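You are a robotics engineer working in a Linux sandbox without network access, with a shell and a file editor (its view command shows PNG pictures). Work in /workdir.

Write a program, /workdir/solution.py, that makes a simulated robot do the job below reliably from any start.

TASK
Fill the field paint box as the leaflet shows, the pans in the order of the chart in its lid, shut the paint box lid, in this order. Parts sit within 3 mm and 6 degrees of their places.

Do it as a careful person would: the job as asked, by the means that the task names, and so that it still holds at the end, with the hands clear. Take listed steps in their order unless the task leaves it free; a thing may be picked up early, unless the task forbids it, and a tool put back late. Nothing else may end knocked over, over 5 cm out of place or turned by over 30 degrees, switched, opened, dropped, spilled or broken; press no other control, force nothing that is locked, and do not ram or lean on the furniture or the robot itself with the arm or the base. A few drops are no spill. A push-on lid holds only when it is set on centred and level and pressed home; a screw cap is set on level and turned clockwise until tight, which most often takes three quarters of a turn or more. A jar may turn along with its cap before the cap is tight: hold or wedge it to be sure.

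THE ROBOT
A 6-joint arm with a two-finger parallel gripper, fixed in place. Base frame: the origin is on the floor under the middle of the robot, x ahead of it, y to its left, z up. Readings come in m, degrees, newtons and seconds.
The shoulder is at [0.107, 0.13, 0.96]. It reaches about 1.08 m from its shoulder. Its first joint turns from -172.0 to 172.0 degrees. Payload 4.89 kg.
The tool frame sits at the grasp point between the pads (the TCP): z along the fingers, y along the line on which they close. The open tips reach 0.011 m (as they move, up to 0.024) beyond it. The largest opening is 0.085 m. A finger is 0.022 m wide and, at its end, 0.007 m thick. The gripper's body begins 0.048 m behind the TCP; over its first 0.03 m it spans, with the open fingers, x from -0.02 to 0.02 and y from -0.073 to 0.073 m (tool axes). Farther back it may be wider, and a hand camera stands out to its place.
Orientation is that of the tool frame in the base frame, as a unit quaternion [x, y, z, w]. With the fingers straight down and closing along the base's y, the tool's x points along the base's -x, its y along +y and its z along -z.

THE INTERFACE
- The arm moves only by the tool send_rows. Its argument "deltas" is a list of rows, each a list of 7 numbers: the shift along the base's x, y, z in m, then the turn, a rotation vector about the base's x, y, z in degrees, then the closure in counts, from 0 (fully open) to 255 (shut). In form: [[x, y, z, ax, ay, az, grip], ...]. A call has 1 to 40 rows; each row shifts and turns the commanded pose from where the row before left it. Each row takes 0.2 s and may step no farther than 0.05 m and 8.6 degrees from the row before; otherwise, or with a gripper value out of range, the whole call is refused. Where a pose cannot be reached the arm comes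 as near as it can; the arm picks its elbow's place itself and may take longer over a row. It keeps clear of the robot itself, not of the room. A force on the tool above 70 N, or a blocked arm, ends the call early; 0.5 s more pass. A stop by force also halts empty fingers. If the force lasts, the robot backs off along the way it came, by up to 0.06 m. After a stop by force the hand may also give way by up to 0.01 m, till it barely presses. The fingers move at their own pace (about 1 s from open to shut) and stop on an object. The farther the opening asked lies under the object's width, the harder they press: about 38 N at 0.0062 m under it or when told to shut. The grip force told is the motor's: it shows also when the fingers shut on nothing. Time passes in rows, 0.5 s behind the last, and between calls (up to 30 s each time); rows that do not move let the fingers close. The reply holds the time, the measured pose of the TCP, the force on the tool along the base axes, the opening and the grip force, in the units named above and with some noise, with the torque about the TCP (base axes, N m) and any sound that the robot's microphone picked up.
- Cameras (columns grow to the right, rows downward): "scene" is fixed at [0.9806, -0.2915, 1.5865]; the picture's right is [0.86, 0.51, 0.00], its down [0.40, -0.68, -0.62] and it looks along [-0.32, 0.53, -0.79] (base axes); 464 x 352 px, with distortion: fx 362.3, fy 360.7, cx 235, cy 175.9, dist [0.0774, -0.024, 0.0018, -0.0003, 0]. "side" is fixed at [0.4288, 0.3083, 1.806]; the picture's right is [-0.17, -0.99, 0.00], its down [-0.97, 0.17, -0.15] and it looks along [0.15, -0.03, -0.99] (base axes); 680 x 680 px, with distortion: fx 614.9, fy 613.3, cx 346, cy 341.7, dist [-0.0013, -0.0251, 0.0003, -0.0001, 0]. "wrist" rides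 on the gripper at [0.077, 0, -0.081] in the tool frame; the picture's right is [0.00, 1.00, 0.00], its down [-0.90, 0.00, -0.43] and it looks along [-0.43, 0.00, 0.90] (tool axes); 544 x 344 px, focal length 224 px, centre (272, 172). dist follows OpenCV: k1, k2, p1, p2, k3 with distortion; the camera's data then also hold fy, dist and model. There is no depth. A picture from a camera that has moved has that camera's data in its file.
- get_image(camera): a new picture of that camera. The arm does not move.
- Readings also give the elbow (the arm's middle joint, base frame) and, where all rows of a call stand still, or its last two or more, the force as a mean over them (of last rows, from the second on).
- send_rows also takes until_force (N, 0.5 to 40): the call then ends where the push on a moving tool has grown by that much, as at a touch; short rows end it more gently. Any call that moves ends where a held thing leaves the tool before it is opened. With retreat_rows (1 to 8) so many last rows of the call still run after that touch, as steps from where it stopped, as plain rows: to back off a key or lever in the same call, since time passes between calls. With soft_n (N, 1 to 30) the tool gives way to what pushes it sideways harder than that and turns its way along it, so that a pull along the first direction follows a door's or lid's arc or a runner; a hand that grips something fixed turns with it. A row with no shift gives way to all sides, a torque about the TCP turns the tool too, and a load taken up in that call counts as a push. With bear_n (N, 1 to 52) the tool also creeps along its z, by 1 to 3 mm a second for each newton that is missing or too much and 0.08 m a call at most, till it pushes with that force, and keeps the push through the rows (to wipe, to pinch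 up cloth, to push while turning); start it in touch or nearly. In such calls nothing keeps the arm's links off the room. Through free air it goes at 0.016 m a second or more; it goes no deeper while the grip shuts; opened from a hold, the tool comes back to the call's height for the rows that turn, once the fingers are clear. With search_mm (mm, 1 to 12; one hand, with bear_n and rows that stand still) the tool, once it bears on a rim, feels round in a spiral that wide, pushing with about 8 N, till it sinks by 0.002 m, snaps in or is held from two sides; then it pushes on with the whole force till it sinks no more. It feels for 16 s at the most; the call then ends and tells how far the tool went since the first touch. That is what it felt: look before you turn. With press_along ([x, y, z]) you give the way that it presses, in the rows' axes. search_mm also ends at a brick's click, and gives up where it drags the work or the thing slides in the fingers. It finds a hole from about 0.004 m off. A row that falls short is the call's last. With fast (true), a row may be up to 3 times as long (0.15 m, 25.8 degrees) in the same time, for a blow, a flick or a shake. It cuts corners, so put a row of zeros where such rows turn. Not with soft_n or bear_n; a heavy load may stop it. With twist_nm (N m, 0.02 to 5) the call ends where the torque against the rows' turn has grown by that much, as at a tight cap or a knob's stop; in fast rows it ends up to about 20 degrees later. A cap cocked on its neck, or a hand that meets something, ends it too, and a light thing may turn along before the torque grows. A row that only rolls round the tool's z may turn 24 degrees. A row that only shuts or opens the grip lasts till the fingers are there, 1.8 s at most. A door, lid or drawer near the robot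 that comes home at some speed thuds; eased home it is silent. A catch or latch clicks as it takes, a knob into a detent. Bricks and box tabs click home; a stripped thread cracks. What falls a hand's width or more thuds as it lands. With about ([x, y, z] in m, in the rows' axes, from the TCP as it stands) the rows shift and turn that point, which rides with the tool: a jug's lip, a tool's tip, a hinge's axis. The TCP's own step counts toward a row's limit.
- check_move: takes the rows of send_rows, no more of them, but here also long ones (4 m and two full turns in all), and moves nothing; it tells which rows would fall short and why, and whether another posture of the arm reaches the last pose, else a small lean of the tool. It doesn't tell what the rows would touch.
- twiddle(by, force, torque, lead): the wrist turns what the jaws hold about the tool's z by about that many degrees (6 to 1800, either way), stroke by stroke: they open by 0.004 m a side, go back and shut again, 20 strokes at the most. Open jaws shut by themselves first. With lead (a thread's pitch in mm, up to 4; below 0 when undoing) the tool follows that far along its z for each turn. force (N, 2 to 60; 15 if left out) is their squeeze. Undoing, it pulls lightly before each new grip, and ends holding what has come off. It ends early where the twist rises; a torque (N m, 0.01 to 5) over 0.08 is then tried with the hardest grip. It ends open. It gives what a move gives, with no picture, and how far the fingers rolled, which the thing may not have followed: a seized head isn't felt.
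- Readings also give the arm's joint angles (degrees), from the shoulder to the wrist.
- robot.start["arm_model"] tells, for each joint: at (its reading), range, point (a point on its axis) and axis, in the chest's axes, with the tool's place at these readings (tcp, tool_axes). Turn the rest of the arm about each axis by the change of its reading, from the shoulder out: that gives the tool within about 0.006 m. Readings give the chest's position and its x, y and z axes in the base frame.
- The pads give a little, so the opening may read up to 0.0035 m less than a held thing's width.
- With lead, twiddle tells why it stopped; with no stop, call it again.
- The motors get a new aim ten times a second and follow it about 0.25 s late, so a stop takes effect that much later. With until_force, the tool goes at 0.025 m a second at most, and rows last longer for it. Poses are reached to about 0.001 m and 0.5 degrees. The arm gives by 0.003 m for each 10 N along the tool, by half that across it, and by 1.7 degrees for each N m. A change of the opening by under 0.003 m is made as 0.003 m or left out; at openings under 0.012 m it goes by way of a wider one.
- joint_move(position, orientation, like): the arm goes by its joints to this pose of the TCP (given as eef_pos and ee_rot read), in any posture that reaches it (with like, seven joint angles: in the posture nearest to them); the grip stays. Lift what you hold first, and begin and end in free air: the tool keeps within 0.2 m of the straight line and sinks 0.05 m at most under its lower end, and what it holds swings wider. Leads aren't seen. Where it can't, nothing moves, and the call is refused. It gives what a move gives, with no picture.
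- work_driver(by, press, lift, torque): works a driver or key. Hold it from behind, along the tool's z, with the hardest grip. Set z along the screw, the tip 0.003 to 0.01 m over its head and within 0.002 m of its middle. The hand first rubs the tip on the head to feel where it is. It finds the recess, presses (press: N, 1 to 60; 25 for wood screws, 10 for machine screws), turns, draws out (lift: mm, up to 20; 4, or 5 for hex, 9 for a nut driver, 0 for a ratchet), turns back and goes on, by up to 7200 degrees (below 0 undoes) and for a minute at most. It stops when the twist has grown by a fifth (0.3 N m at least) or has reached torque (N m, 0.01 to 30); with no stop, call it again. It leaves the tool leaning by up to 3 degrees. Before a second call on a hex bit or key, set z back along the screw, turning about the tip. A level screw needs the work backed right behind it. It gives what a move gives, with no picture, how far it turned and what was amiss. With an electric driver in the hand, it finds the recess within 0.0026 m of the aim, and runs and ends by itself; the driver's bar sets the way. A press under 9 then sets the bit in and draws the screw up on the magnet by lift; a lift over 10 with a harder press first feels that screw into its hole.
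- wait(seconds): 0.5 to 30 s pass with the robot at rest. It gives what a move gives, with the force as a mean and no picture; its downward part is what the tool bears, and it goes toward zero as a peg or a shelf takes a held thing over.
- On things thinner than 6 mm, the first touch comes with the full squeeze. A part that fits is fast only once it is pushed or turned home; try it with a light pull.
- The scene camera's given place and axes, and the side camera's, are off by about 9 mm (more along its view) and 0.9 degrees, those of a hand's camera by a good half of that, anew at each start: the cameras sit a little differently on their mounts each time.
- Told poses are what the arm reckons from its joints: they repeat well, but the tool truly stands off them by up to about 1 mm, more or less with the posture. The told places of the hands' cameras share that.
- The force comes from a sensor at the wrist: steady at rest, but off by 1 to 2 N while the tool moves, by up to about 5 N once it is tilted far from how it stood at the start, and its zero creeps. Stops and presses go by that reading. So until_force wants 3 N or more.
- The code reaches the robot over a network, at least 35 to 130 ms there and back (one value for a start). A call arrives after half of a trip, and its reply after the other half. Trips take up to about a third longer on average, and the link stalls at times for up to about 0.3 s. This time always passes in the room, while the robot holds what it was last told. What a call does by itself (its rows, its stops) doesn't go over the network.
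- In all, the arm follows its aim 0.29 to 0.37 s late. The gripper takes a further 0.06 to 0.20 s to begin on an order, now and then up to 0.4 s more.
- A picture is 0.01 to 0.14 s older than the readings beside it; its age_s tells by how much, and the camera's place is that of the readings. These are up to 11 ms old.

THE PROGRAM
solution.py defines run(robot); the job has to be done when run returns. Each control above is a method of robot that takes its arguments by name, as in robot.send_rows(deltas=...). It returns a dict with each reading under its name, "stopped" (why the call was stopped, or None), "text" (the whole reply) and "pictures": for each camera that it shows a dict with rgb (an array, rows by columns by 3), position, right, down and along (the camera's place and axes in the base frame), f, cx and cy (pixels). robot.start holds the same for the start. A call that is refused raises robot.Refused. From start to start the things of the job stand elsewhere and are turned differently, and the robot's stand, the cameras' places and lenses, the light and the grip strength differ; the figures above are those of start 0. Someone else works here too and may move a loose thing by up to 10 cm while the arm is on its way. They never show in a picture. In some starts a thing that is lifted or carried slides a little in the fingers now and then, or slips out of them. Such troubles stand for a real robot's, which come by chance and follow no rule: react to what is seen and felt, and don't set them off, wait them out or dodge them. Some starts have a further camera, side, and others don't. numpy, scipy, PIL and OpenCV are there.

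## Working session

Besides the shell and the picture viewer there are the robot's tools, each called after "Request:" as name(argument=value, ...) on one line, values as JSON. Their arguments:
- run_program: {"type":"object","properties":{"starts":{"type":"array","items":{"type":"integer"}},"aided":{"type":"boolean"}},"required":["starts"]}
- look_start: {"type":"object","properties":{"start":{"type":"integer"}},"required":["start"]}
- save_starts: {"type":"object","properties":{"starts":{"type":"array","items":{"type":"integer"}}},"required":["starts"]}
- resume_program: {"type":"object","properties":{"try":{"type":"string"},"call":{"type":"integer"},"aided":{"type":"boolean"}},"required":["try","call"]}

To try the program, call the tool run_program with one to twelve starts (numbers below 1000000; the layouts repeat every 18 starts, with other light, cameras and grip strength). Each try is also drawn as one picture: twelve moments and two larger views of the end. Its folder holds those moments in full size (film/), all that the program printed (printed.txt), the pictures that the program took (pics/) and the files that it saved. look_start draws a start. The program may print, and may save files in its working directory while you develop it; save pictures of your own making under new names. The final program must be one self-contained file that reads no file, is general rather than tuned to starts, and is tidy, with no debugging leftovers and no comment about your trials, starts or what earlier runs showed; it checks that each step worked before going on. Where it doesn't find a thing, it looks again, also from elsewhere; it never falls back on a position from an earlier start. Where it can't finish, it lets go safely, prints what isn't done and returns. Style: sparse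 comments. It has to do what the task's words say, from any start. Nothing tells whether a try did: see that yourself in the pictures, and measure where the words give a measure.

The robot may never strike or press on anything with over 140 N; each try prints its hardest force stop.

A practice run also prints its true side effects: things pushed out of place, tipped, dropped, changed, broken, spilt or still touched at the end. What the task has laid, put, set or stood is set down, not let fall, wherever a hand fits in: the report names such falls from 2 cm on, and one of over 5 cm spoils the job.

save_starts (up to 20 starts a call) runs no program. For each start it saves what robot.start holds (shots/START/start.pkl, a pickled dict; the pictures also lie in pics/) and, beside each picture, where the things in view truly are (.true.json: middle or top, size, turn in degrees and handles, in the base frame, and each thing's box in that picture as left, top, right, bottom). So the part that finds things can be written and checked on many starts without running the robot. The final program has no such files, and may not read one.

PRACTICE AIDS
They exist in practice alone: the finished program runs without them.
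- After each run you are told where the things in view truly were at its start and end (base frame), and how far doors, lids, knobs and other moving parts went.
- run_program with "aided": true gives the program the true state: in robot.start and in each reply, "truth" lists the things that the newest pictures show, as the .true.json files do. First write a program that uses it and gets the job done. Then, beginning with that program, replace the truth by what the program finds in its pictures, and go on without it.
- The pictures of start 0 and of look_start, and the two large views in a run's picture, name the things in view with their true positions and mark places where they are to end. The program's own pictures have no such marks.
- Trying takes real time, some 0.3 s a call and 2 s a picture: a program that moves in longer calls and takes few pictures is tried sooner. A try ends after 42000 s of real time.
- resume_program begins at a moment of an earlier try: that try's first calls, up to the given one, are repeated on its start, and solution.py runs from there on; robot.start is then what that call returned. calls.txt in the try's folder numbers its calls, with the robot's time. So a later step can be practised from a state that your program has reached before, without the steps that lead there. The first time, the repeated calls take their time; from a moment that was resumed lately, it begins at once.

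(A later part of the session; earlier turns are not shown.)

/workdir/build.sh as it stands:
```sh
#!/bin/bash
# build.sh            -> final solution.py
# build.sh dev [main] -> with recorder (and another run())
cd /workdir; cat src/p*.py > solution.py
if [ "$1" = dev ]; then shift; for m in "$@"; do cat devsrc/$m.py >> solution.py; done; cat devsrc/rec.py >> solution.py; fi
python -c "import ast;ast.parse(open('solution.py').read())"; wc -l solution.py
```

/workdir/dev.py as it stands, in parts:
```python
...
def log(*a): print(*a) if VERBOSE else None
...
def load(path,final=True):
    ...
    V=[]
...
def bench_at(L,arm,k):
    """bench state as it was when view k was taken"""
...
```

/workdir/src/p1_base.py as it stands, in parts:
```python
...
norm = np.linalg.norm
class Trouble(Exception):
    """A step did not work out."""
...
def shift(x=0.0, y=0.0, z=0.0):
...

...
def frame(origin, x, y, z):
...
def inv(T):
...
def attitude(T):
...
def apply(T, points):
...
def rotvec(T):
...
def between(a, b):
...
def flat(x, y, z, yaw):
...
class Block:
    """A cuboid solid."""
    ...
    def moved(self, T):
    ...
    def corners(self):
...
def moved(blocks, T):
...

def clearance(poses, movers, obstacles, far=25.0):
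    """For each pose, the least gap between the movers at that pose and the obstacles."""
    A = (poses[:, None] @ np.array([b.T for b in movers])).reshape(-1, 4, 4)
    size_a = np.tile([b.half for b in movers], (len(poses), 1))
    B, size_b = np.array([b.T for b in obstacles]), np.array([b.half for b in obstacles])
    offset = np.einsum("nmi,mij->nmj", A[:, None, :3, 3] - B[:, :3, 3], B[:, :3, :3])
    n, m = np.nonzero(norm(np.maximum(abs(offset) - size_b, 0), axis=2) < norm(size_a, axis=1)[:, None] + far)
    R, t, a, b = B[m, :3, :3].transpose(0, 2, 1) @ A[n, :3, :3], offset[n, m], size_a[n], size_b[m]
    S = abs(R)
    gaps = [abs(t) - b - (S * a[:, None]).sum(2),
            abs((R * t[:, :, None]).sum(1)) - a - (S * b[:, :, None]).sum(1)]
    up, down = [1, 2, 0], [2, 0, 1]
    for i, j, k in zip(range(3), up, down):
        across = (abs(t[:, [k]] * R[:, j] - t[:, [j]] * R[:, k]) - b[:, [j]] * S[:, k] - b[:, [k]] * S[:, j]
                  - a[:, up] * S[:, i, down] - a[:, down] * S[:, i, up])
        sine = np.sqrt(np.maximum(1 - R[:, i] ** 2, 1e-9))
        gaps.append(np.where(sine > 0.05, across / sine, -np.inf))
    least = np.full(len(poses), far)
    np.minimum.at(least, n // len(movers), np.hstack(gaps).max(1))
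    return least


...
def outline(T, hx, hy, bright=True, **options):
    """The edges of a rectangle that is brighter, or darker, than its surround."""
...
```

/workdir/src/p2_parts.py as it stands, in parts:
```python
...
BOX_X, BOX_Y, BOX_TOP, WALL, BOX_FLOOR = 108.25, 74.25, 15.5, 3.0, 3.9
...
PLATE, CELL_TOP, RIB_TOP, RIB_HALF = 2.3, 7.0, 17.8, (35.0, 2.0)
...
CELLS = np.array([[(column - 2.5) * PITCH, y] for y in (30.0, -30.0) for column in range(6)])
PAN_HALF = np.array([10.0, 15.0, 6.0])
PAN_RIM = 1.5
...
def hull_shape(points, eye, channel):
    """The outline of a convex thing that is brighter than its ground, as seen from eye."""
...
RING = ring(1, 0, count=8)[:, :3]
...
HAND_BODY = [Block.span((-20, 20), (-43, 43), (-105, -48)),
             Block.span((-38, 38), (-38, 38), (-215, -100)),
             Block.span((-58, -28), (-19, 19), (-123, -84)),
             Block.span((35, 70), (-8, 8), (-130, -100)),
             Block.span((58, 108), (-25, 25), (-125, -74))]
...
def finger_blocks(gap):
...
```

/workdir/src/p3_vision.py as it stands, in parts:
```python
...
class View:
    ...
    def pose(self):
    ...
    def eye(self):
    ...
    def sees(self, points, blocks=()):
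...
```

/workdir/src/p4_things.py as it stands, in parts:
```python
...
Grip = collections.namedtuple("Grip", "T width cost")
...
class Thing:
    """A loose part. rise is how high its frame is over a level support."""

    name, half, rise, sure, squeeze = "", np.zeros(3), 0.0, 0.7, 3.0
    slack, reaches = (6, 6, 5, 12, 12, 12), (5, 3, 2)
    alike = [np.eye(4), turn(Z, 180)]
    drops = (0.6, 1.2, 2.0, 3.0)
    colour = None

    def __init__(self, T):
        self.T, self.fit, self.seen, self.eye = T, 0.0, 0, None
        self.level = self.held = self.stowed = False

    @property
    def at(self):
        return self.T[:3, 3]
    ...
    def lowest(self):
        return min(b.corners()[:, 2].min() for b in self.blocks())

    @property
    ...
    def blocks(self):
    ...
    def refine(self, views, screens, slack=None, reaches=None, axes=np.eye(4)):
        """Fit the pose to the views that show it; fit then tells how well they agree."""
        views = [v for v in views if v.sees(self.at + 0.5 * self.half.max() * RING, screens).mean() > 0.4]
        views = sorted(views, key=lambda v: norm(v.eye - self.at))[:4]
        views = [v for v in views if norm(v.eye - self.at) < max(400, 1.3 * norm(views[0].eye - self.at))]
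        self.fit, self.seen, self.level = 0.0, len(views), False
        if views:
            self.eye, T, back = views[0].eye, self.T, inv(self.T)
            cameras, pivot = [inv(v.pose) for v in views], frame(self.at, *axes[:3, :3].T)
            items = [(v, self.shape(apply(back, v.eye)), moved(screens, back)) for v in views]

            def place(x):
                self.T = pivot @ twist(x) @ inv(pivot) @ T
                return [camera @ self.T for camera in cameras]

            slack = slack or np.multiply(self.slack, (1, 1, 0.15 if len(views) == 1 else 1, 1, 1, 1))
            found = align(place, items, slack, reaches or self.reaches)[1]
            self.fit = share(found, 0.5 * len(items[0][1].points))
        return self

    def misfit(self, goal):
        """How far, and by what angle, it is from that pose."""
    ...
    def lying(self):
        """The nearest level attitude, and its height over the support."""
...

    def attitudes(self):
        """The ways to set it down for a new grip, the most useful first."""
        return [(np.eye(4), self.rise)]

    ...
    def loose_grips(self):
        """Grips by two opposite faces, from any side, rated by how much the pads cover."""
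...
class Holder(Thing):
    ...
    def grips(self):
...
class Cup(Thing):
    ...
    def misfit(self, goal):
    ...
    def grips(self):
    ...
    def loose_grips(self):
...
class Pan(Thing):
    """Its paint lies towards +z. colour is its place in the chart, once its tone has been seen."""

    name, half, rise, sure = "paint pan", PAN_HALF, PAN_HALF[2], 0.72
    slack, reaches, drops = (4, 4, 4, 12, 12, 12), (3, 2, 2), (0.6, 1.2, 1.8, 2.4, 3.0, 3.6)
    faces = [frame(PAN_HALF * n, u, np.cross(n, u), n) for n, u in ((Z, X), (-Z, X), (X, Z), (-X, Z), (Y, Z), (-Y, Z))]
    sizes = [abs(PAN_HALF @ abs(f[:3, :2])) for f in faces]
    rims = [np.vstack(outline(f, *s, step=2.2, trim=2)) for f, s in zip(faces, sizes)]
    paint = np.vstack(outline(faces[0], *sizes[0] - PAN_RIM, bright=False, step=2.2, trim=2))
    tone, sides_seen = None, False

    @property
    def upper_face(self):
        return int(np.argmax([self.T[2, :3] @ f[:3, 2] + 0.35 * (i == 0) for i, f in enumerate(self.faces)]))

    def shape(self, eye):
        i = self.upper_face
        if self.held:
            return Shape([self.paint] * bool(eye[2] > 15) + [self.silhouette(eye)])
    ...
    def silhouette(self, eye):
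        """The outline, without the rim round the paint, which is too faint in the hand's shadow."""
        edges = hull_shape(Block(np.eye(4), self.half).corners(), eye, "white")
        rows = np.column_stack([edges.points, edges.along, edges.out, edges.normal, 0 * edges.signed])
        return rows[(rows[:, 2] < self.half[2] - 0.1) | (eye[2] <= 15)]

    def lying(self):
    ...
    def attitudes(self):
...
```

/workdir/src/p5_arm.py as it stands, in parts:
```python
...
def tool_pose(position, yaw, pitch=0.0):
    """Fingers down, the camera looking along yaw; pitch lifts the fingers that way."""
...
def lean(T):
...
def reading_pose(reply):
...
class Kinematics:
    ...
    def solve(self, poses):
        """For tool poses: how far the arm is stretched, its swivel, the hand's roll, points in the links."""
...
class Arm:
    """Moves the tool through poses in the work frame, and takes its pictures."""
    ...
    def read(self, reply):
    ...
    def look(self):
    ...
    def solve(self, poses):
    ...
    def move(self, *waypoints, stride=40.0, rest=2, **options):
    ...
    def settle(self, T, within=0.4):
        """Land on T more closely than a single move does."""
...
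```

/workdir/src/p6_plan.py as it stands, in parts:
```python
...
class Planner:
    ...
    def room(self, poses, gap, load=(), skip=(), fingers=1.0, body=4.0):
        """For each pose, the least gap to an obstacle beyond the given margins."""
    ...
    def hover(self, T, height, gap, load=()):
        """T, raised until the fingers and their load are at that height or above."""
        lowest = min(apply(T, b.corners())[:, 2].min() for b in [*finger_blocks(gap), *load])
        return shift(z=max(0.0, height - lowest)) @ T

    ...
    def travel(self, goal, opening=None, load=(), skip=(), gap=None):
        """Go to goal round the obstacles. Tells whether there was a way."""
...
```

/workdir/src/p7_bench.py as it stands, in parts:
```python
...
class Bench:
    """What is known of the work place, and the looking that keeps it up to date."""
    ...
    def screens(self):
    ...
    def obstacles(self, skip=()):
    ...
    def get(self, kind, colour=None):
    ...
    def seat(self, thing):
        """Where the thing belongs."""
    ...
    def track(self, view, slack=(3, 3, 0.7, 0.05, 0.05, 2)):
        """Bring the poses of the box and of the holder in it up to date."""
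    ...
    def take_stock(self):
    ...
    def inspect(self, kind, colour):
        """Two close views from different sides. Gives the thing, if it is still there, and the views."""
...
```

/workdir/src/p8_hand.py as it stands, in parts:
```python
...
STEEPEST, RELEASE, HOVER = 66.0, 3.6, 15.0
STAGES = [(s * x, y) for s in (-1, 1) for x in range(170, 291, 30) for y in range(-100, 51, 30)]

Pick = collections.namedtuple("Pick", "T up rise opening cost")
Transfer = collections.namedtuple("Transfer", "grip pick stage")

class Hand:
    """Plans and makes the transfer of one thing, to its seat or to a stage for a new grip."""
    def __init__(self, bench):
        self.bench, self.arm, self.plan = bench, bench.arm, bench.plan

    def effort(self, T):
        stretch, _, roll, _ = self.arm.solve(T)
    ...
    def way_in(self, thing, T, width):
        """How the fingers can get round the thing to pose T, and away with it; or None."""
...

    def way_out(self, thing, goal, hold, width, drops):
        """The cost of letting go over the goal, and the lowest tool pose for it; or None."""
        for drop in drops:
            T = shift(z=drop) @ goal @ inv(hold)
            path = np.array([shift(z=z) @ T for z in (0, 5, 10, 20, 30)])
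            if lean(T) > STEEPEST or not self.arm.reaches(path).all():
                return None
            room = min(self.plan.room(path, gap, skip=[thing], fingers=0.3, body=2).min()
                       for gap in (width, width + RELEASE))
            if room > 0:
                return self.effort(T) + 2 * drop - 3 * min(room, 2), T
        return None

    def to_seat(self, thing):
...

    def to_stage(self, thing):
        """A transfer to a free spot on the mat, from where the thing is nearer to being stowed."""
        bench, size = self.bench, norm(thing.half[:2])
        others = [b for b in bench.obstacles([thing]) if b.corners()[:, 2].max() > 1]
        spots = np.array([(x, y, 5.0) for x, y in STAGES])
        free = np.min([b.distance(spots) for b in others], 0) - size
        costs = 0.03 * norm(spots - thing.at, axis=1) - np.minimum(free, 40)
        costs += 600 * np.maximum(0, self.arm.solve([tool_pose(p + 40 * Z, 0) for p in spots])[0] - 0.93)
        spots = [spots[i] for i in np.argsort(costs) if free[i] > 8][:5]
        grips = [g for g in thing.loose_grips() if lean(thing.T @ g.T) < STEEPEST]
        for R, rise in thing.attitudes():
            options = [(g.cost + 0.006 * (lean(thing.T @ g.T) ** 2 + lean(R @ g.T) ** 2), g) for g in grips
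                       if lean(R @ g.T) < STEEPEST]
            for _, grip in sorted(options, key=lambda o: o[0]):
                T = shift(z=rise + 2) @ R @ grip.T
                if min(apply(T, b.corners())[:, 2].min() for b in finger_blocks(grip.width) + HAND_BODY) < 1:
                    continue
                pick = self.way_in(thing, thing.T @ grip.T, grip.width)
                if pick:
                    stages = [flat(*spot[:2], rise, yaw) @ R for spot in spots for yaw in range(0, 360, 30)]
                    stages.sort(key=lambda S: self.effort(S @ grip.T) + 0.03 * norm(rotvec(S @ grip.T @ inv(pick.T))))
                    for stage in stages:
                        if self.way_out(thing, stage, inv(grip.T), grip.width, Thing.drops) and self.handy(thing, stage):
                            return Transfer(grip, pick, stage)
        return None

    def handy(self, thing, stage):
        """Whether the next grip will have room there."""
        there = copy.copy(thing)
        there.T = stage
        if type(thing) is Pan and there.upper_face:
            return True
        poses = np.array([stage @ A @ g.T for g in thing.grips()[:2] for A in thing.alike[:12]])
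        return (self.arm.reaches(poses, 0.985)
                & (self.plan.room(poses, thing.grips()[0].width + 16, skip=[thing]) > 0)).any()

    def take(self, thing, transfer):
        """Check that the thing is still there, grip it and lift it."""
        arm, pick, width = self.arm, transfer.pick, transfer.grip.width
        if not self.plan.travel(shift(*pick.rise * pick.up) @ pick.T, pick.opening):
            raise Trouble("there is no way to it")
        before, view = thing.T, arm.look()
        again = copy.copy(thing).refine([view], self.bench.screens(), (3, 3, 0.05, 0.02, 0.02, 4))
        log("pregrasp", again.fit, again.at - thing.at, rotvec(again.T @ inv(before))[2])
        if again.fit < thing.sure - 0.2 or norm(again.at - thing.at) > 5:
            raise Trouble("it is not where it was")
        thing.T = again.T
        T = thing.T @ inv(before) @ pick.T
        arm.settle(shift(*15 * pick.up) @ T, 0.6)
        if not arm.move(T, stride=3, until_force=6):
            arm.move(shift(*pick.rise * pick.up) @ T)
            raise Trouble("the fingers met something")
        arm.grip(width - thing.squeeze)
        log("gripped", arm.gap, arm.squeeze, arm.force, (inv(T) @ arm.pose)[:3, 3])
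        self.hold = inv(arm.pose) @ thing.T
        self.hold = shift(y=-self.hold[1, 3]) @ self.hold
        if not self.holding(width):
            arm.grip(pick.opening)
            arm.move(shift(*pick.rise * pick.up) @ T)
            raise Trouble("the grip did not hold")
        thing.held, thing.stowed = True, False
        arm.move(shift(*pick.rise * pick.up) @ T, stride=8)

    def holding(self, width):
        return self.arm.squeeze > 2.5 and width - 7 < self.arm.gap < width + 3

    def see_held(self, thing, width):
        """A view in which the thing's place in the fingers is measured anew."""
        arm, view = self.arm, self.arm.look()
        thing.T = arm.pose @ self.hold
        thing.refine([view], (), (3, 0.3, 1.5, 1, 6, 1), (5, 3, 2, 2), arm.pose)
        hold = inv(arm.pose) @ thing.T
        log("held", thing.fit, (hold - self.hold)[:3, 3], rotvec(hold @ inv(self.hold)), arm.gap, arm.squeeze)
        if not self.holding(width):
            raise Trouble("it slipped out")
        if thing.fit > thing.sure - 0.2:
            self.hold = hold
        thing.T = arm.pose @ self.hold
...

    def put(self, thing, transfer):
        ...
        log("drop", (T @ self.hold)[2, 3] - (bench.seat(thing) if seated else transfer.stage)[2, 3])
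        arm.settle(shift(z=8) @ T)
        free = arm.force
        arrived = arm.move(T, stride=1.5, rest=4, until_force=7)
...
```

View /workdir/v/a.png

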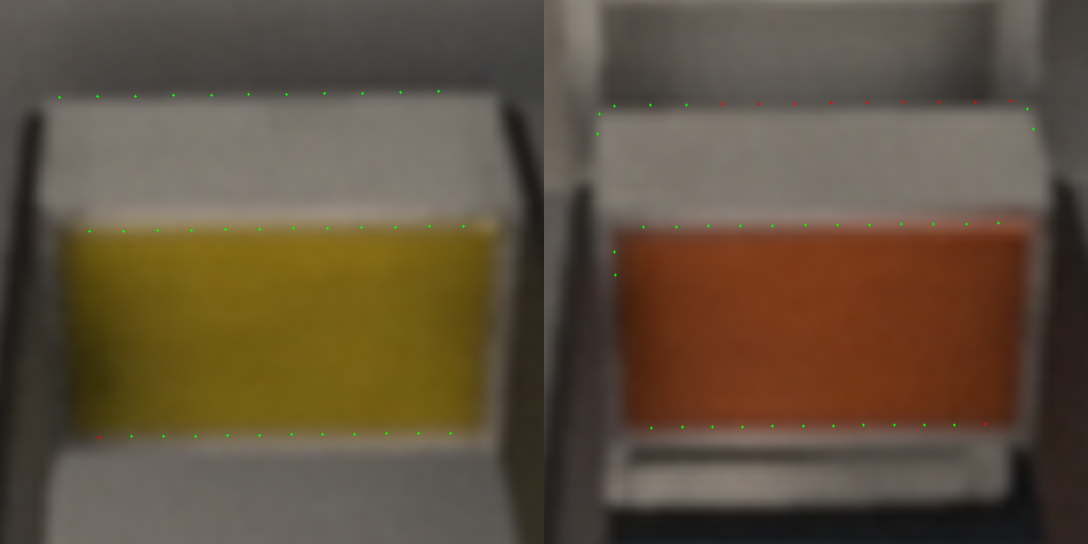

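```bash
cd /workdir && python - <<'E'
s=open('src/p4_things.py').read()
s=s.replace('''        views = [v for v in views if v.sees(self.at + 0.5 * self.half.max() * RING, screens).mean() > 0.4]
''','''        views = [v for v in views if self.held or v.sees(self.at + 0.5 * self.half.max() * RING, screens).mean() > 0.4]
''')
s=s.replace("moved(screens, back)) for v in views]","moved(screens, back), not self.held) for v in views]")
s=s.replace('''hull_shape(Block(np.eye(4), self.half).corners(), eye, "white")''','''hull_shape(self.hull, eye, "white")''')
s=s.replace('''    tone, sides_seen = None, False
''','''    hull = np.array([c - 0.5 * np.sign(c) * (1, 1, 0) * (c[2] < 0) for c in Block(np.eye(4), half).corners()])
    tone, sides_seen = None, False
''')
s=s.replace("outline(faces[0], *sizes[0] - PAN_RIM,","outline(faces[0], *sizes[0] - PAN_RIM - 0.1,")
open('src/p4_things.py','w').write(s)
s=open('src/p8_hand.py').read()
s=s.replace("thing.refine([view], (), (3, 0.3, 1.5, 1, 6, 1)","thing.refine([view], moved(finger_blocks(width), arm.pose), (2, 0.3, 1.5, 1, 4, 1)")
s=s.replace('''        arm.settle(shift(z=8) @ T)
''','''        arm.settle(shift(z=6) @ T)
''')
open('src/p8_hand.py','w').write(s)
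E
cat > t1.py <<'E'
from dev import *
L,arm,V=load('009_start0')
for k in (30,34,38,42,46,50,54):
    b=bench_at(L,arm,k); t=[t for t in b.things if t.held][0]
    calls=L['calls']; c=V[k-1].call
    while calls[c][2].get('finger_force',0)<5: c+=1
    t.held=False; t.refine([V[k-1]],(),(3,3,.05,.02,.02,4)); t.held=True
    P=inv(arm.rig.work)@reading_pose(calls[c][2]); hold=inv(P)@t.T; hold=shift(y=-hold[1,3])@hold
    for sl in ((2,.3,1.5,1,4,1),(1,.3,.7,1,2,1)):
      t.T=arm.pose@hold
      t.refine([V[k]],moved(finger_blocks(30),arm.pose),sl,(5,3,2,2),arm.pose); h=inv(arm.pose)@t.T
      print(k,round(t.fit,2),(h-hold)[:3,3],rotvec(h@inv(hold)),end=' | ')
    print()
E
python t1.py; ./build.sh dev
```

```text
30 0.97 [ 0.76 -0.03 -0.94] [ 0.14 -1.93  0.02] | 30 0.97 [ 0.59  0.01 -0.74] [ 0.05 -1.92 -0.01] | 
34 0.97 [ 0.58  0.   -1.13] [-0.21 -0.1   0.38] | 34 0.97 [ 0.33  0.04 -0.81] [-0.32 -0.16  0.4 ] | 
38 0.98 [ 0.64  0.01 -0.98] [ 0.3  -1.86 -0.21] | 38 0.98 [ 0.45  0.02 -0.75] [ 0.3  -1.81 -0.18] | 
42 0.97 [ 0.42 -0.02 -1.12] [-0.16 -2.32  0.45] | 42 0.98 [ 0.19  0.02 -0.82] [-0.22 -2.14  0.45] | 
46 0.97 [ 0.59 -0.02 -1.29] [ 0.19 -2.47 -0.05] | 46 0.97 [ 0.34  0.01 -0.96] [ 0.13 -2.33 -0.03] | 
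50 0.98 [ 0.55 -0.02 -1.21] [ 0.09 -1.55 -0.03] | 50 0.98 [ 0.32  0.01 -0.96] [-0.02 -1.54 -0.01] | 
54 0.98 [ 0.52  0.06 -1.03] [-0.37 -1.19  0.04] | 54 0.98 [ 0.26  0.08 -0.7 ] [-0.33 -1.21  0.02] | 
1861 solution.py
```

Request:
run_program(starts=[0], aided=true)

```text
start 0: the program ran to its end; ended at 245 s after 132 calls; force stops 0; side effects: pan pink full is still touched; picture: runs/010_start0/film.png
truly, at the start (base frame, m): pan holder middle [0.578, 0.479, 0.768], turned -45.0 degrees; paint pan middle [0.435, 0.383, 0.757], turned 130.0 degrees; paint pan middle [0.726, -0.029, 0.757], turned -24.0 degrees; paint pan middle [0.486, 0.233, 0.757], turned -62.0 degrees; paint pan middle [0.574, 0.16, 0.757], turned -75.0 degrees; paint pan middle [0.799, -0.086, 0.757], turned 61.0 degrees; paint pan middle [0.356, 0.385, 0.757], turned -9.0 degrees; paint pan middle [0.989, 0.202, 0.746], turned -135.0 degrees; paint pan middle [0.427, 0.297, 0.757], turned 72.0 degrees; paint pan middle [0.945, 0.269, 0.746], turned -46.0 degrees; paint pan middle [0.712, 0.416, 0.757], turned -56.0 degrees; paint pan middle [0.485, 0.619, 0.746], turned 37.0 degrees; paint pan middle [0.803, -0.018, 0.757], turned -157.0 degrees; travel brush middle [0.931, 0.168, 0.762], turned -45.0 degrees; gouache tube middle [0.863, 0.123, 0.757], turned -96.0 degrees; small sponge middle [1.002, 0.061, 0.755], turned 62.0 degrees
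truly, at the end (base frame, m): pan holder middle [0.651, 0.253, 0.764], turned -45.0 degrees; paint pan middle [0.626, 0.321, 0.764], turned 135.0 degrees; paint pan middle [0.645, 0.302, 0.764], turned 135.0 degrees; paint pan middle [0.663, 0.283, 0.764], turned -45.0 degrees; paint pan middle [0.681, 0.265, 0.781], turned -45.0 degrees; paint pan middle [0.799, -0.086, 0.757], turned 61.0 degrees; paint pan middle [0.356, 0.385, 0.757], turned -9.0 degrees; paint pan middle [0.989, 0.202, 0.746], turned -135.0 degrees; paint pan middle [0.427, 0.297, 0.757], turned 72.0 degrees; paint pan middle [0.945, 0.269, 0.746], turned -46.0 degrees; paint pan middle [0.712, 0.416, 0.757], turned -56.0 degrees; paint pan middle [0.485, 0.619, 0.746], turned 37.0 degrees; paint pan middle [0.803, -0.018, 0.757], turned -157.0 degrees; travel brush middle [0.931, 0.168, 0.762], turned -45.0 degrees; gouache tube middle [0.863, 0.123, 0.757], turned -96.0 degrees; small sponge middle [1.002, 0.061, 0.755], turned 62.0 degrees
Traceback (most recent call last):
  File "solution.py", line 1851, in run
    _run(_Recorder(robot))
    ~~~~^^^^^^^^^^^^^^^^^^
  File "solution.py", line 1779, in run
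    job.stow(kind, colour)
    ~~~~~~~~^^^^^^^^^^^^^^
  File "solution.py", line 1768, in stow
    hand.put(thing, transfer)
    ~~~~~~~~^^^^^^^^^^^^^^^^^
  File "solution.py", line 1718, in put
    T = release()
  File "solution.py", line 1708, in release
    raise Trouble("it sits badly in the fingers")
<run_path>.Trouble: it sits badly in the fingers

cpu 36 calls 132 views 41
```

```bash
cd /workdir && tail -n +11 runs/010_start0/log.txt | grep -v "track box" | cut -c1-160
```

```text
c56 v21 track holder [0.1 -0.1 -0.1 -0.0 0.0 0.2] 0.97 360
c56 v21 verify 0.98 [0.7 -0.6 -0.1] (0.93 0.25)
c60 v23 == paint pan 0 (0 [-267.7 -49.8 6.0] 1.00 True 0.00)
c60 v23 plan 0.00 46 False
c62 v24 pregrasp 1.00 [-0.0 -0.3 0.0] -0.06
c65 v24 gripped 29.90 16.90 [0.3 -0.5 0.5] [-0.7 0.0 -0.2]
c68 v25 held 0.92 [0.4 -0.0 -1.0] [0.0 -2.7 0.1] 29.90 17.00
c68 v25 track holder [-0.4 -0.3 -0.1 0.0 -0.0 -0.0] 0.96 309
c68 v25 drop 0.60
c72 v25 down True [-0.4 -0.3 3.2] [-0.0 0.7 1.5]
c73 v25 opened 34.10 0.00 [-0.1 -0.5 0.4]
c76 v26 track holder [0.1 -0.2 -0.1 0.0 -0.0 -0.1] 0.97 308
c76 v26 verify 0.99 [-1.3 0.1 0.4] (1.37 1.48)
c80 v28 == paint pan 1 (1 [229.8 -134.2 6.0] 0.99 True 0.00)
c80 v28 plan 0.00 46 False
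c82 v29 pregrasp 1.00 [0.1 0.3 0.0] -0.13
c85 v29 gripped 29.90 17.50 [-0.1 0.2 0.6] [-0.9 0.2 -0.5]
c88 v30 held 0.94 [0.4 0.0 -0.7] [0.3 -1.2 -0.2] 29.90 17.00
c88 v30 track holder [-0.1 0.4 0.1 0.0 -0.0 0.0] 0.97 335
c88 v30 drop 2.40
c95 v30 down True [0.1 -0.5 0.2] [0.2 0.6 0.2]
c96 v30 opened 34.10 0.00 [0.1 -0.5 0.2]
c99 v31 track holder [0.2 0.1 -0.1 0.0 -0.0 0.0] 0.96 337
c99 v31 verify 1.00 [-0.7 0.7 0.5] (1.03 1.63)
c103 v33 == paint pan 2 (2 [-125.4 -118.5 6.0] 1.00 True 0.00)
c103 v33 plan 0.00 46 False
c105 v34 pregrasp 1.00 [-0.2 0.1 0.0] 0.07
c110 v34 gripped 29.90 17.20 [0.2 0.1 0.6] [-0.1 -0.4 -0.9]
c113 v35 held 0.95 [0.5 0.0 -0.7] [0.1 -1.5 -0.2] 29.90 17.30
c113 v35 track holder [0.0 0.2 0.3 0.0 -0.0 -0.0] 0.94 313
c113 v35 drop 2.40
c115 v35 down True [0.0 -0.1 -0.1] [0.3 -0.1 -0.0]
c116 v35 opened 34.10 0.10 [-0.2 0.4 0.1]
c119 v36 track holder [-0.0 -0.2 -0.0 -0.0 -0.0 0.1] 0.96 326
c119 v36 verify 1.00 [-0.6 0.2 0.4] (0.76 1.38)
c123 v38 == paint pan 3 (3 [-11.3 -108.2 6.0] 1.00 True 0.00)
c123 v38 plan 0.00 40 False
c125 v39 pregrasp 1.00 [-0.1 -0.0 0.0] -0.18
c129 v39 gripped 29.90 17.60 [0.2 -0.1 0.2] [-0.3 0.1 0.4]
c132 v40 held 0.97 [0.6 0.1 -0.8] [-0.4 -1.1 0.2] 29.90 17.60
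c132 v40 track holder [0.0 0.1 0.2 0.0 -0.0 -0.0] 0.96 244
```

```bash
cd /workdir && cat > t1.py <<'E'
from dev import *
L,arm,V=load('010_start0'); b=bench_at(L,arm,40); h=Hand(b)
t=[t for t in b.things if t.held][0]
print([(u.name[-4:],u.colour,u.at.round()) for u in b.things if u.in_box])
hold=inv(arm.pose)@t.T; print(hold[:3,3])
for g in t.grips():
  for drop in (2.4,3.6):
    T=shift(z=drop)@b.seat(t)@g.T
    obs=b.obstacles([t]); F=finger_blocks(33.6)+HAND_BODY
    r=[(round(clearance(T[None],[f],[o])[0],1),i,j) for i,f in enumerate(F) for j,o in enumerate(obs)]
    print(drop,arm.solve(T)[:3],[tuple(map(float,x)) for x in sorted(r)[:3]],b.plan.room(T,33.6,skip=[t],fingers=.3,body=2))
print(b.lid_angle,b.box[:3,3])
E
python t1.py
```

```text
[('lder', None, array([-23.,  12.,   4.])), (' pan', 0, array([-90.,  41.,  13.])), (' pan', 1, array([-63.,  42.,  13.])), (' pan', 2, array([-37.,  42.,  13.]))]
[ -0.89 150.36  46.63]
2.4 (array([0.69]), array([11.48]), array([56.55])) [(0.7, 1.0, 29.0), (3.7, 0.0, 29.0), (4.9, 5.0, 16.0)] [0.43]
3.6 (array([0.7]), array([11.48]), array([56.55])) [(1.9, 1.0, 29.0), (3.7, 0.0, 29.0), (5.3, 4.0, 22.0)] [1.63]
2.4 (array([0.69]), array([11.48]), array([-123.45])) [(0.7, 5.0, 29.0), (3.7, 4.0, 29.0), (4.9, 1.0, 16.0)] [0.43]
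3.6 (array([0.7]), array([11.48]), array([-123.45])) [(1.9, 5.0, 29.0), (3.7, 4.0, 29.0), (5.3, 0.0, 22.0)] [1.63]
114.85455166949205 [-0.28  0.21  0.11]
```

```bash
cd /workdir && python - <<'E'
s=open('src/p8_hand.py').read()
a=s.index('    def to_stage(self, thing):'); b=s.index('    def handy(self')
s=s[:a]+'''    def stages(self, thing):
        """Free spots on the mat, best first."""
        others = [b for b in self.bench.obstacles([thing]) if b.corners()[:, 2].max() > 1]
        spots = np.array([(x, y, 5.0) for x, y in STAGES])
        free = np.min([b.distance(spots) for b in others], 0) - norm(thing.half[:2])
        costs = 0.03 * norm(spots - thing.at, axis=1) - np.minimum(free, 40)
        costs += 600 * np.maximum(0, self.arm.solve([tool_pose(p + 40 * Z, 0) for p in spots])[0] - 0.93)
        return [spots[i, :2] for i in np.argsort(costs) if free[i] > 6][:6]

    def stage_for(self, thing, resting, spots, hold, width, origin):
        """Where, and turned which way, the thing can be set down in that resting pose; or None."""
        stages = [flat(*spot, 0, yaw) @ resting for spot in spots for yaw in range(0, 360, 30)]
        stages.sort(key=lambda S: self.effort(S @ inv(hold)) + 0.03 * norm(rotvec(S @ inv(origin @ hold))))
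        return next((S for S in stages if self.way_out(thing, S, hold, width, Thing.drops) and self.handy(thing, S)), None)

    def to_stage(self, thing):
        """A transfer to a free spot on the mat, from where the thing is nearer to being stowed."""
        spots, grips = self.stages(thing), [g for g in thing.loose_grips() if lean(thing.T @ g.T) < STEEPEST]
        for resting in thing.restings():
            options = [(g.cost + 0.006 * (lean(thing.T @ g.T) ** 2 + lean(resting @ g.T) ** 2), g) for g in grips
                       if lean(resting @ g.T) < STEEPEST]
            for _, grip in sorted(options, key=lambda o: o[0]):
                hand = moved(finger_blocks(grip.width) + HAND_BODY, resting @ grip.T)
                pick = lowest(hand) > -1 and self.way_in(thing, thing.T @ grip.T, grip.width)
                stage = self.stage_for(thing, resting, spots, inv(grip.T), grip.width, pick.T) if pick else None
                if stage is not None:
                    return Transfer(grip, pick, stage)
        return None

'''+s[b:]
a=s.index('    def take(self')
s=s[:a]+'''    def take(self, thing, transfer):
        """Check that the thing is still there, grip it and lift it."""
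        arm, pick, self.width = self.arm, transfer.pick, transfer.grip.width
        if not self.plan.travel(shift(*pick.rise * pick.up) @ pick.T, pick.opening):
            raise Trouble("there is no way to it")
        again = copy.copy(thing).refine([arm.look()], self.bench.screens(), (3, 3, 0.05, 0.02, 0.02, 4))
        log("pregrasp", again.fit, again.at - thing.at, rotvec(again.T @ inv(thing.T))[2])
        if again.fit < thing.sure - 0.2 or norm(again.at - thing.at) > 5:
            raise Trouble("it is not where it was")
        T, thing.T = again.T @ inv(thing.T) @ pick.T, again.T
        self.way_back = shift(*pick.rise * pick.up) @ T
        arm.settle(shift(*15 * pick.up) @ T, 0.7)
        if not arm.move(T, stride=3, until_force=6):
            raise Trouble("the fingers met something")
        arm.grip(self.width - thing.squeeze)
        log("gripped", arm.gap, arm.squeeze, arm.force, (inv(T) @ arm.pose)[:3, 3])
        if not self.holding():
            arm.grip(pick.opening)
            raise Trouble("the grip did not hold")
        thing.held, thing.stowed = True, False
        self.hold, self.bias = inv(arm.pose) @ thing.T, np.eye(4)
        expected = self.hold = shift(y=-self.hold[1, 3]) @ self.hold
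        self.see_held(thing)
        # What the picture says now, before it can have slid, is the measure for later ones.
        if norm((expected - self.hold)[:3, 3]) < 2.5:
            self.hold, self.bias = expected, inv(self.hold) @ expected
        self.taken_at = thing.T
        if not arm.move(self.way_back, stride=8):
            raise Trouble("it could not be lifted")
        self.way_back = None

    def holding(self):
        return self.arm.squeeze > 2.5 and self.width - 7 < self.arm.gap < self.width + 3

    def see_held(self, thing):
        """A view in which the thing's place in the fingers is measured anew."""
        arm, view = self.arm, self.arm.look()
        if not self.holding():
            raise Trouble("it slipped out")
        thing.T = arm.pose @ self.hold @ inv(self.bias)
        thing.refine([view], moved(finger_blocks(self.width), arm.pose), (2, 0.3, 2, 1, 4, 1), (6, 3, 2, 2), arm.pose)
        hold = inv(arm.pose) @ thing.T @ self.bias
        log("held", thing.fit, (hold - self.hold)[:3, 3], rotvec(hold @ inv(self.hold)), arm.gap, arm.squeeze)
        if thing.fit > thing.sure - 0.2:
            self.hold = hold
        thing.T = arm.pose @ self.hold
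        return view

    def release_pose(self, thing, grip, stage):
        goal = self.bench.seat(thing) if stage is None else stage
        nominal = goal @ grip.T
        goal = min((goal @ A for A in thing.alike), key=lambda G: norm(rotvec(G @ inv(nominal @ self.hold))))
        for margin in (0.3, -0.7, -2):
            out = self.way_out(thing, goal, self.hold, self.width, thing.drops if stage is None else Thing.drops, margin)
            if out:
                log("drop", (out[1] @ self.hold)[2, 3] - goal[2, 3], margin)
                return out[1], goal
        raise Trouble("it sits badly in the fingers")

    def put(self, thing, grip, stage):
        """Carry the held thing to the stage, or else to its seat, lower it and let go."""
        arm, load = self.arm, moved(thing.solids, self.hold)
        T, goal = self.release_pose(thing, grip, stage)
        above = self.plan.hover(shift(z=HOVER) @ T, 21, self.width, load)
        if not self.plan.travel(above, load=load, gap=self.width):
            raise Trouble("there is no way to carry it")
        for nudge in NUDGES:
            view = self.see_held(thing)
            if stage is None:
                self.bench.track(view)
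            T, goal = self.release_pose(thing, grip, stage)
            T = shift(*goal[:3, :2] @ nudge) @ T
            self.way_back = above
            if self.lower(T, thing.entry - ((T @ self.hold)[2, 3] - goal[2, 3])) or stage is not None:
                break
            arm.move(shift(z=8) @ arm.aimed, above, stride=8)
        else:
            raise Trouble("it does not go in")
        arm.grip(arm.gap + RELEASE + 0.6)
        thing.held, thing.T = False, goal
        self.way_back = None
        arm.move(shift(z=30) @ T, stride=8)

    def lower(self, T, entry):
        """Go down to T, which is about entry below where the thing may catch. Tells whether it went freely."""
        arm = self.arm
        arm.settle(shift(z=max(entry, 0) + 2.5) @ T)
        arm.move(arm.aimed, rest=4)
        free = arm.force
        arrived = arm.move(T, stride=1.2, rest=5, until_force=7)
        short, push = arm.pose[2, 3] - T[2, 3], arm.force[2] - free[2]
        log("down", arrived, arm.force - free, (arm.pose - T)[:3, 3], entry)
        if not self.holding():
            raise Trouble("it slipped out")
        if push > 2:
            arm.move(shift(z=short + 0.3) @ T)
        return push < 2 or short < max(1.2, entry - 1.5)

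    def recover(self, thing):
        """After a failed step: get clear, and set down what is still held."""
        arm, back, self.way_back = self.arm, self.way_back, None
        arm.move(arm.aimed)
        if back is not None:
            arm.move(back, stride=8)
        if thing.held and self.holding():
            self.see_held(thing)
            resting = shift(z=thing.lying()[1]) @ thing.lying()[0]
            stage = self.stage_for(thing, resting, self.stages(thing), self.hold, self.width, arm.pose)
            self.put(thing, Grip(inv(self.hold), self.width, 0), self.taken_at if stage is None else stage)
        elif thing.held:
            thing.held, thing.T = False, shift(z=thing.rise - (arm.pose @ self.hold)[2, 3]) @ arm.pose @ self.hold
            self.bench.last_seen[type(thing), thing.colour] = thing.at
            arm.move(self.plan.hover(arm.aimed, 50, arm.gap))
'''
s=s.replace("def way_out(self, thing, goal, hold, width, drops):","def way_out(self, thing, goal, hold, width, drops, margin=0.3):")
s=s.replace("fingers=0.3, body=2","fingers=margin, body=2")
s=s.replace('''        self.bench, self.arm, self.plan = bench, bench.arm, bench.plan
''','''        self.bench, self.arm, self.plan = bench, bench.arm, bench.plan
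        self.hold = self.bias = self.taken_at = self.way_back = self.width = None
''')
s=s.replace('''
Pick = coll''','''NUDGES = [(0, 0), (0.8, 0), (-0.8, 0), (1.6, 0), (-1.6, 0)]

Pick = coll''')
open('src/p8_hand.py','w').write(s)

s=open('src/p4_things.py').read()
s=s.replace('''    def attitudes(self):
        """The ways to set it down for a new grip, the most useful first."""
        return [(np.eye(4), self.rise)]''','''    def restings(self):
        """The ways to set it down for a new grip, the most useful first."""
        return [shift(z=self.rise)]''')
s=s.replace('''    def attitudes(self):
        order = (0, 2, 3, 4, 5, 1)
        return [(attitude(inv(self.faces[i])), norm(self.faces[i][:3, 3])) for i in order]''','''    def restings(self):
        return [shift(z=norm(self.faces[i][:3, 3])) @ attitude(inv(self.faces[i])) for i in (0, 2, 3, 4, 5, 1)]''')
s=s.replace("        return min(b.corners()[:, 2].min() for b in self.blocks())\n","        return lowest(self.blocks())\n")
s=s.replace('''    drops = (0.6, 1.2, 2.0, 3.0)
''','''    drops, entry = (0.6, 1.2, 2.0, 3.0), BOX_TOP - BOX_FLOOR
''')
s=s.replace('''    faces = [frame(PAN_HALF * n''','''    entry = CELL_TOP - PLATE
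    faces = [frame(PAN_HALF * n''')
open('src/p4_things.py','w').write(s)
s=open('src/p1_base.py').read()
s=s.replace('''def clearance(''','''def lowest(blocks):
    return min(b.corners()[:, 2].min() for b in blocks)


def clearance(''')
open('src/p1_base.py','w').write(s)
s=open('src/p6_plan.py').read()
s=s.replace('''        lowest = min(apply(T, b.corners())[:, 2].min() for b in [*finger_blocks(gap), *load])
        return shift(z=max(0.0, height - lowest)) @ T''','''        return shift(z=max(0.0, height - lowest(moved([*finger_blocks(gap), *load], T)))) @ T''')
open('src/p6_plan.py','w').write(s)
E
cat > src/p9_job.py <<'E'


# ---------------------------------------------------------------- the job

STEPS = [(Holder, None), *[(Pan, k) for k in range(len(CELLS))], (Cup, None), (Sponge, None), (Brush, None), (Tube, None)]
NEAR_ENOUGH, STRAIGHT_ENOUGH = 2.6, 5.0


class Job:
    def __init__(self, robot):
        self.arm = Arm(robot)
        self.bench = Bench(self.arm)
        self.hand = Hand(self.bench)

    def sits_well(self, thing):
        distance, angle = thing.misfit(self.bench.seat(thing))
        return thing.fit > thing.sure - 0.2 and distance < NEAR_ENOUGH and angle < STRAIGHT_ENOUGH

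    def verify(self, thing):
        arm, bench = self.arm, self.bench
        arm.grip(min(arm.gap + 20, 55))
        view, thing.stowed = arm.look(), True
        bench.track(view)
        thing.refine([view], bench.screens(), (3, 3, 0.3, 1, 1, 4))
        log("verify", thing.fit, thing.at - bench.seat(thing)[:3, 3], thing.misfit(bench.seat(thing)))
        thing.stowed = self.sits_well(thing)

    def stow(self, kind, colour):
        bench, hand = self.bench, self.hand
        for _ in range(10):
            thing, views = bench.inspect(kind, colour)
            log("==", kind.name, colour, thing and (thing.colour, thing.at, thing.fit, thing.level, between(thing.T[:3, 2], Z)))
            if thing is None or thing.colour not in (colour, None):
                continue
            named = thing.colour == colour
            thing.stowed = named and self.sits_well(thing)
            if not thing.stowed:
                transfer = (named and hand.to_seat(thing)) or hand.to_stage(thing)
                if transfer is None:
                    raise Trouble(f"the {kind.name} cannot be gripped")
                log("plan", lean(transfer.pick.T), transfer.pick.opening, transfer.stage is not None and transfer.stage[:3, 3])
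                try:
                    hand.take(thing, transfer)
                    hand.put(thing, transfer.grip, transfer.stage)
                    if transfer.stage is None:
                        self.verify(thing)
                except Trouble as trouble:
                    log("TROUBLE", trouble)
                    hand.recover(thing)
            if thing.stowed:
                return
        raise Trouble(f"the {kind.name} is not in its place")


def run(robot):
    job = Job(robot)
    job.bench.take_stock()
    log("stock", [(t.name[-4:], t.colour) for t in job.bench.things], job.bench.leaflet.T[:3, 3])
    for kind, colour in STEPS:
        try:
            job.stow(kind, colour)
        except Trouble as trouble:
            print("Not done:", trouble, colour)
            log("GIVEUP", trouble)
            if any(t.held for t in job.bench.things):
                return
E
./build.sh dev; sed -i 's/def to_stage/def to_stage/' t_plan.py; python t_plan.py 0 2>&1 | tail -4
```

```text
1921 solution.py
0 water cup None [-200.   27.    9.] tilt 0 lean 0 0 w 36 52 drop 0.6  False 0.6
0 sponge None [362. 126.  -2.] tilt 0 lean 15 15 w 34.0 44.0 drop 0.6 stage (array([290. , -10. ,   8.5]), 0) 0.3
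0 brush None [235. 150.  12.] tilt 1 lean 1 10 w 11.0 27.0 drop 7.0  False 0.7
0 paint tube None [219.  70.   7.] tilt 3 lean 11 10 w 14.0 30.0 drop 11.5  False 0.5
```

Request:
run_program(starts=[0,3], aided=true)

```text
start 0: the program ran to its end; ended at 1593 s after 868 calls; force stops 0; side effects: none; picture: runs/011_start0/film.png
truly, at the start (base frame, m): pan holder middle [0.578, 0.479, 0.768], turned -45.0 degrees; paint pan middle [0.435, 0.383, 0.757], turned 130.0 degrees; paint pan middle [0.726, -0.029, 0.757], turned -24.0 degrees; paint pan middle [0.486, 0.233, 0.757], turned -62.0 degrees; paint pan middle [0.574, 0.16, 0.757], turned -75.0 degrees; paint pan middle [0.799, -0.086, 0.757], turned 61.0 degrees; paint pan middle [0.356, 0.385, 0.757], turned -9.0 degrees; paint pan middle [0.989, 0.202, 0.746], turned -135.0 degrees; paint pan middle [0.427, 0.297, 0.757], turned 72.0 degrees; paint pan middle [0.945, 0.269, 0.746], turned -46.0 degrees; paint pan middle [0.712, 0.416, 0.757], turned -56.0 degrees; paint pan middle [0.485, 0.619, 0.746], turned 37.0 degrees; paint pan middle [0.803, -0.018, 0.757], turned -157.0 degrees; travel brush middle [0.931, 0.168, 0.762], turned -45.0 degrees; gouache tube middle [0.863, 0.123, 0.757], turned -96.0 degrees; small sponge middle [1.002, 0.061, 0.755], turned 62.0 degrees
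truly, at the end (base frame, m): pan holder middle [0.651, 0.253, 0.764], turned -45.0 degrees; paint pan middle [0.626, 0.32, 0.764], turned 135.0 degrees; paint pan middle [0.645, 0.302, 0.764], turned 135.0 degrees; paint pan middle [0.663, 0.283, 0.764], turned -45.0 degrees; paint pan middle [0.681, 0.265, 0.764], turned -45.0 degrees; paint pan middle [0.7, 0.246, 0.764], turned 135.0 degrees; paint pan middle [0.718, 0.228, 0.764], turned -45.0 degrees; paint pan middle [0.583, 0.279, 0.764], turned -45.0 degrees; paint pan middle [0.602, 0.26, 0.764], turned 135.0 degrees; paint pan middle [0.62, 0.241, 0.764], turned -45.0 degrees; paint pan middle [0.639, 0.223, 0.764], turned -45.0 degrees; paint pan middle [0.658, 0.205, 0.764], turned -46.0 degrees; paint pan middle [0.676, 0.186, 0.764], turned 135.0 degrees; travel brush middle [0.583, 0.214, 0.761], turned -45.0 degrees; gouache tube middle [0.66, 0.14, 0.761], turned -46.0 degrees; small sponge middle [1.0, 0.059, 0.755], turned 64.0 degrees
Not done: the sponge is not in its place None
cpu 258 calls 868 views 288

start 3: the program ran to its end; ended at 220 s after 113 calls; force stops 0; side effects: pan red full is still touched; picture: runs/011_start3/film.png
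truly, at the start (base frame, m): pan holder middle [0.578, 0.549, 0.768], turned -45.0 degrees; paint pan middle [0.467, 0.444, 0.757], turned -45.0 degrees; paint pan middle [0.876, 0.244, 0.757], turned 65.0 degrees; paint pan middle [0.709, 0.493, 0.757], turned -6.0 degrees; paint pan middle [0.518, 0.289, 0.757], turned -130.0 degrees; paint pan middle [0.785, 0.037, 0.757], turned 22.0 degrees; paint pan middle [0.419, 0.416, 0.757], turned 146.0 degrees; paint pan middle [0.773, 0.115, 0.757], turned 47.0 degrees; paint pan middle [0.288, 0.521, 0.746], turned -139.0 degrees; paint pan middle [0.762, 0.204, 0.757], turned -144.0 degrees; paint pan middle [0.503, 0.38, 0.757], turned 25.0 degrees; paint pan middle [0.46, 0.503, 0.757], turned -45.0 degrees; paint pan middle [0.92, 0.172, 0.757], turned 97.0 degrees; travel brush middle [0.931, 0.238, 0.762], turned -45.0 degrees; gouache tube middle [0.991, 0.266, 0.747], turned -34.0 degrees; small sponge middle [0.845, -0.028, 0.748], turned -43.0 degrees
truly, at the end (base frame, m): pan holder middle [0.651, 0.323, 0.764], turned -45.0 degrees; paint pan middle [0.626, 0.391, 0.764], turned -45.0 degrees; paint pan middle [0.645, 0.372, 0.764], turned 136.0 degrees; paint pan middle [0.71, 0.493, 0.787], turned -6.0 degrees; paint pan middle [0.518, 0.289, 0.757], turned -130.0 degrees; paint pan middle [0.785, 0.037, 0.757], turned 22.0 degrees; paint pan middle [0.419, 0.416, 0.757], turned 146.0 degrees; paint pan middle [0.773, 0.115, 0.757], turned 47.0 degrees; paint pan middle [0.288, 0.521, 0.746], turned -139.0 degrees; paint pan middle [0.762, 0.204, 0.757], turned -144.0 degrees; paint pan middle [0.503, 0.38, 0.757], turned 25.0 degrees; paint pan middle [0.46, 0.503, 0.757], turned -45.0 degrees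; paint pan middle [0.92, 0.172, 0.757], turned 97.0 degrees; travel brush middle [0.931, 0.238, 0.762], turned -45.0 degrees; gouache tube middle [0.991, 0.266, 0.747], turned -35.0 degrees; small sponge middle [0.845, -0.028, 0.748], turned -43.0 degrees
Not done: there is no way to carry it 2
cpu 45 calls 113 views 40
```

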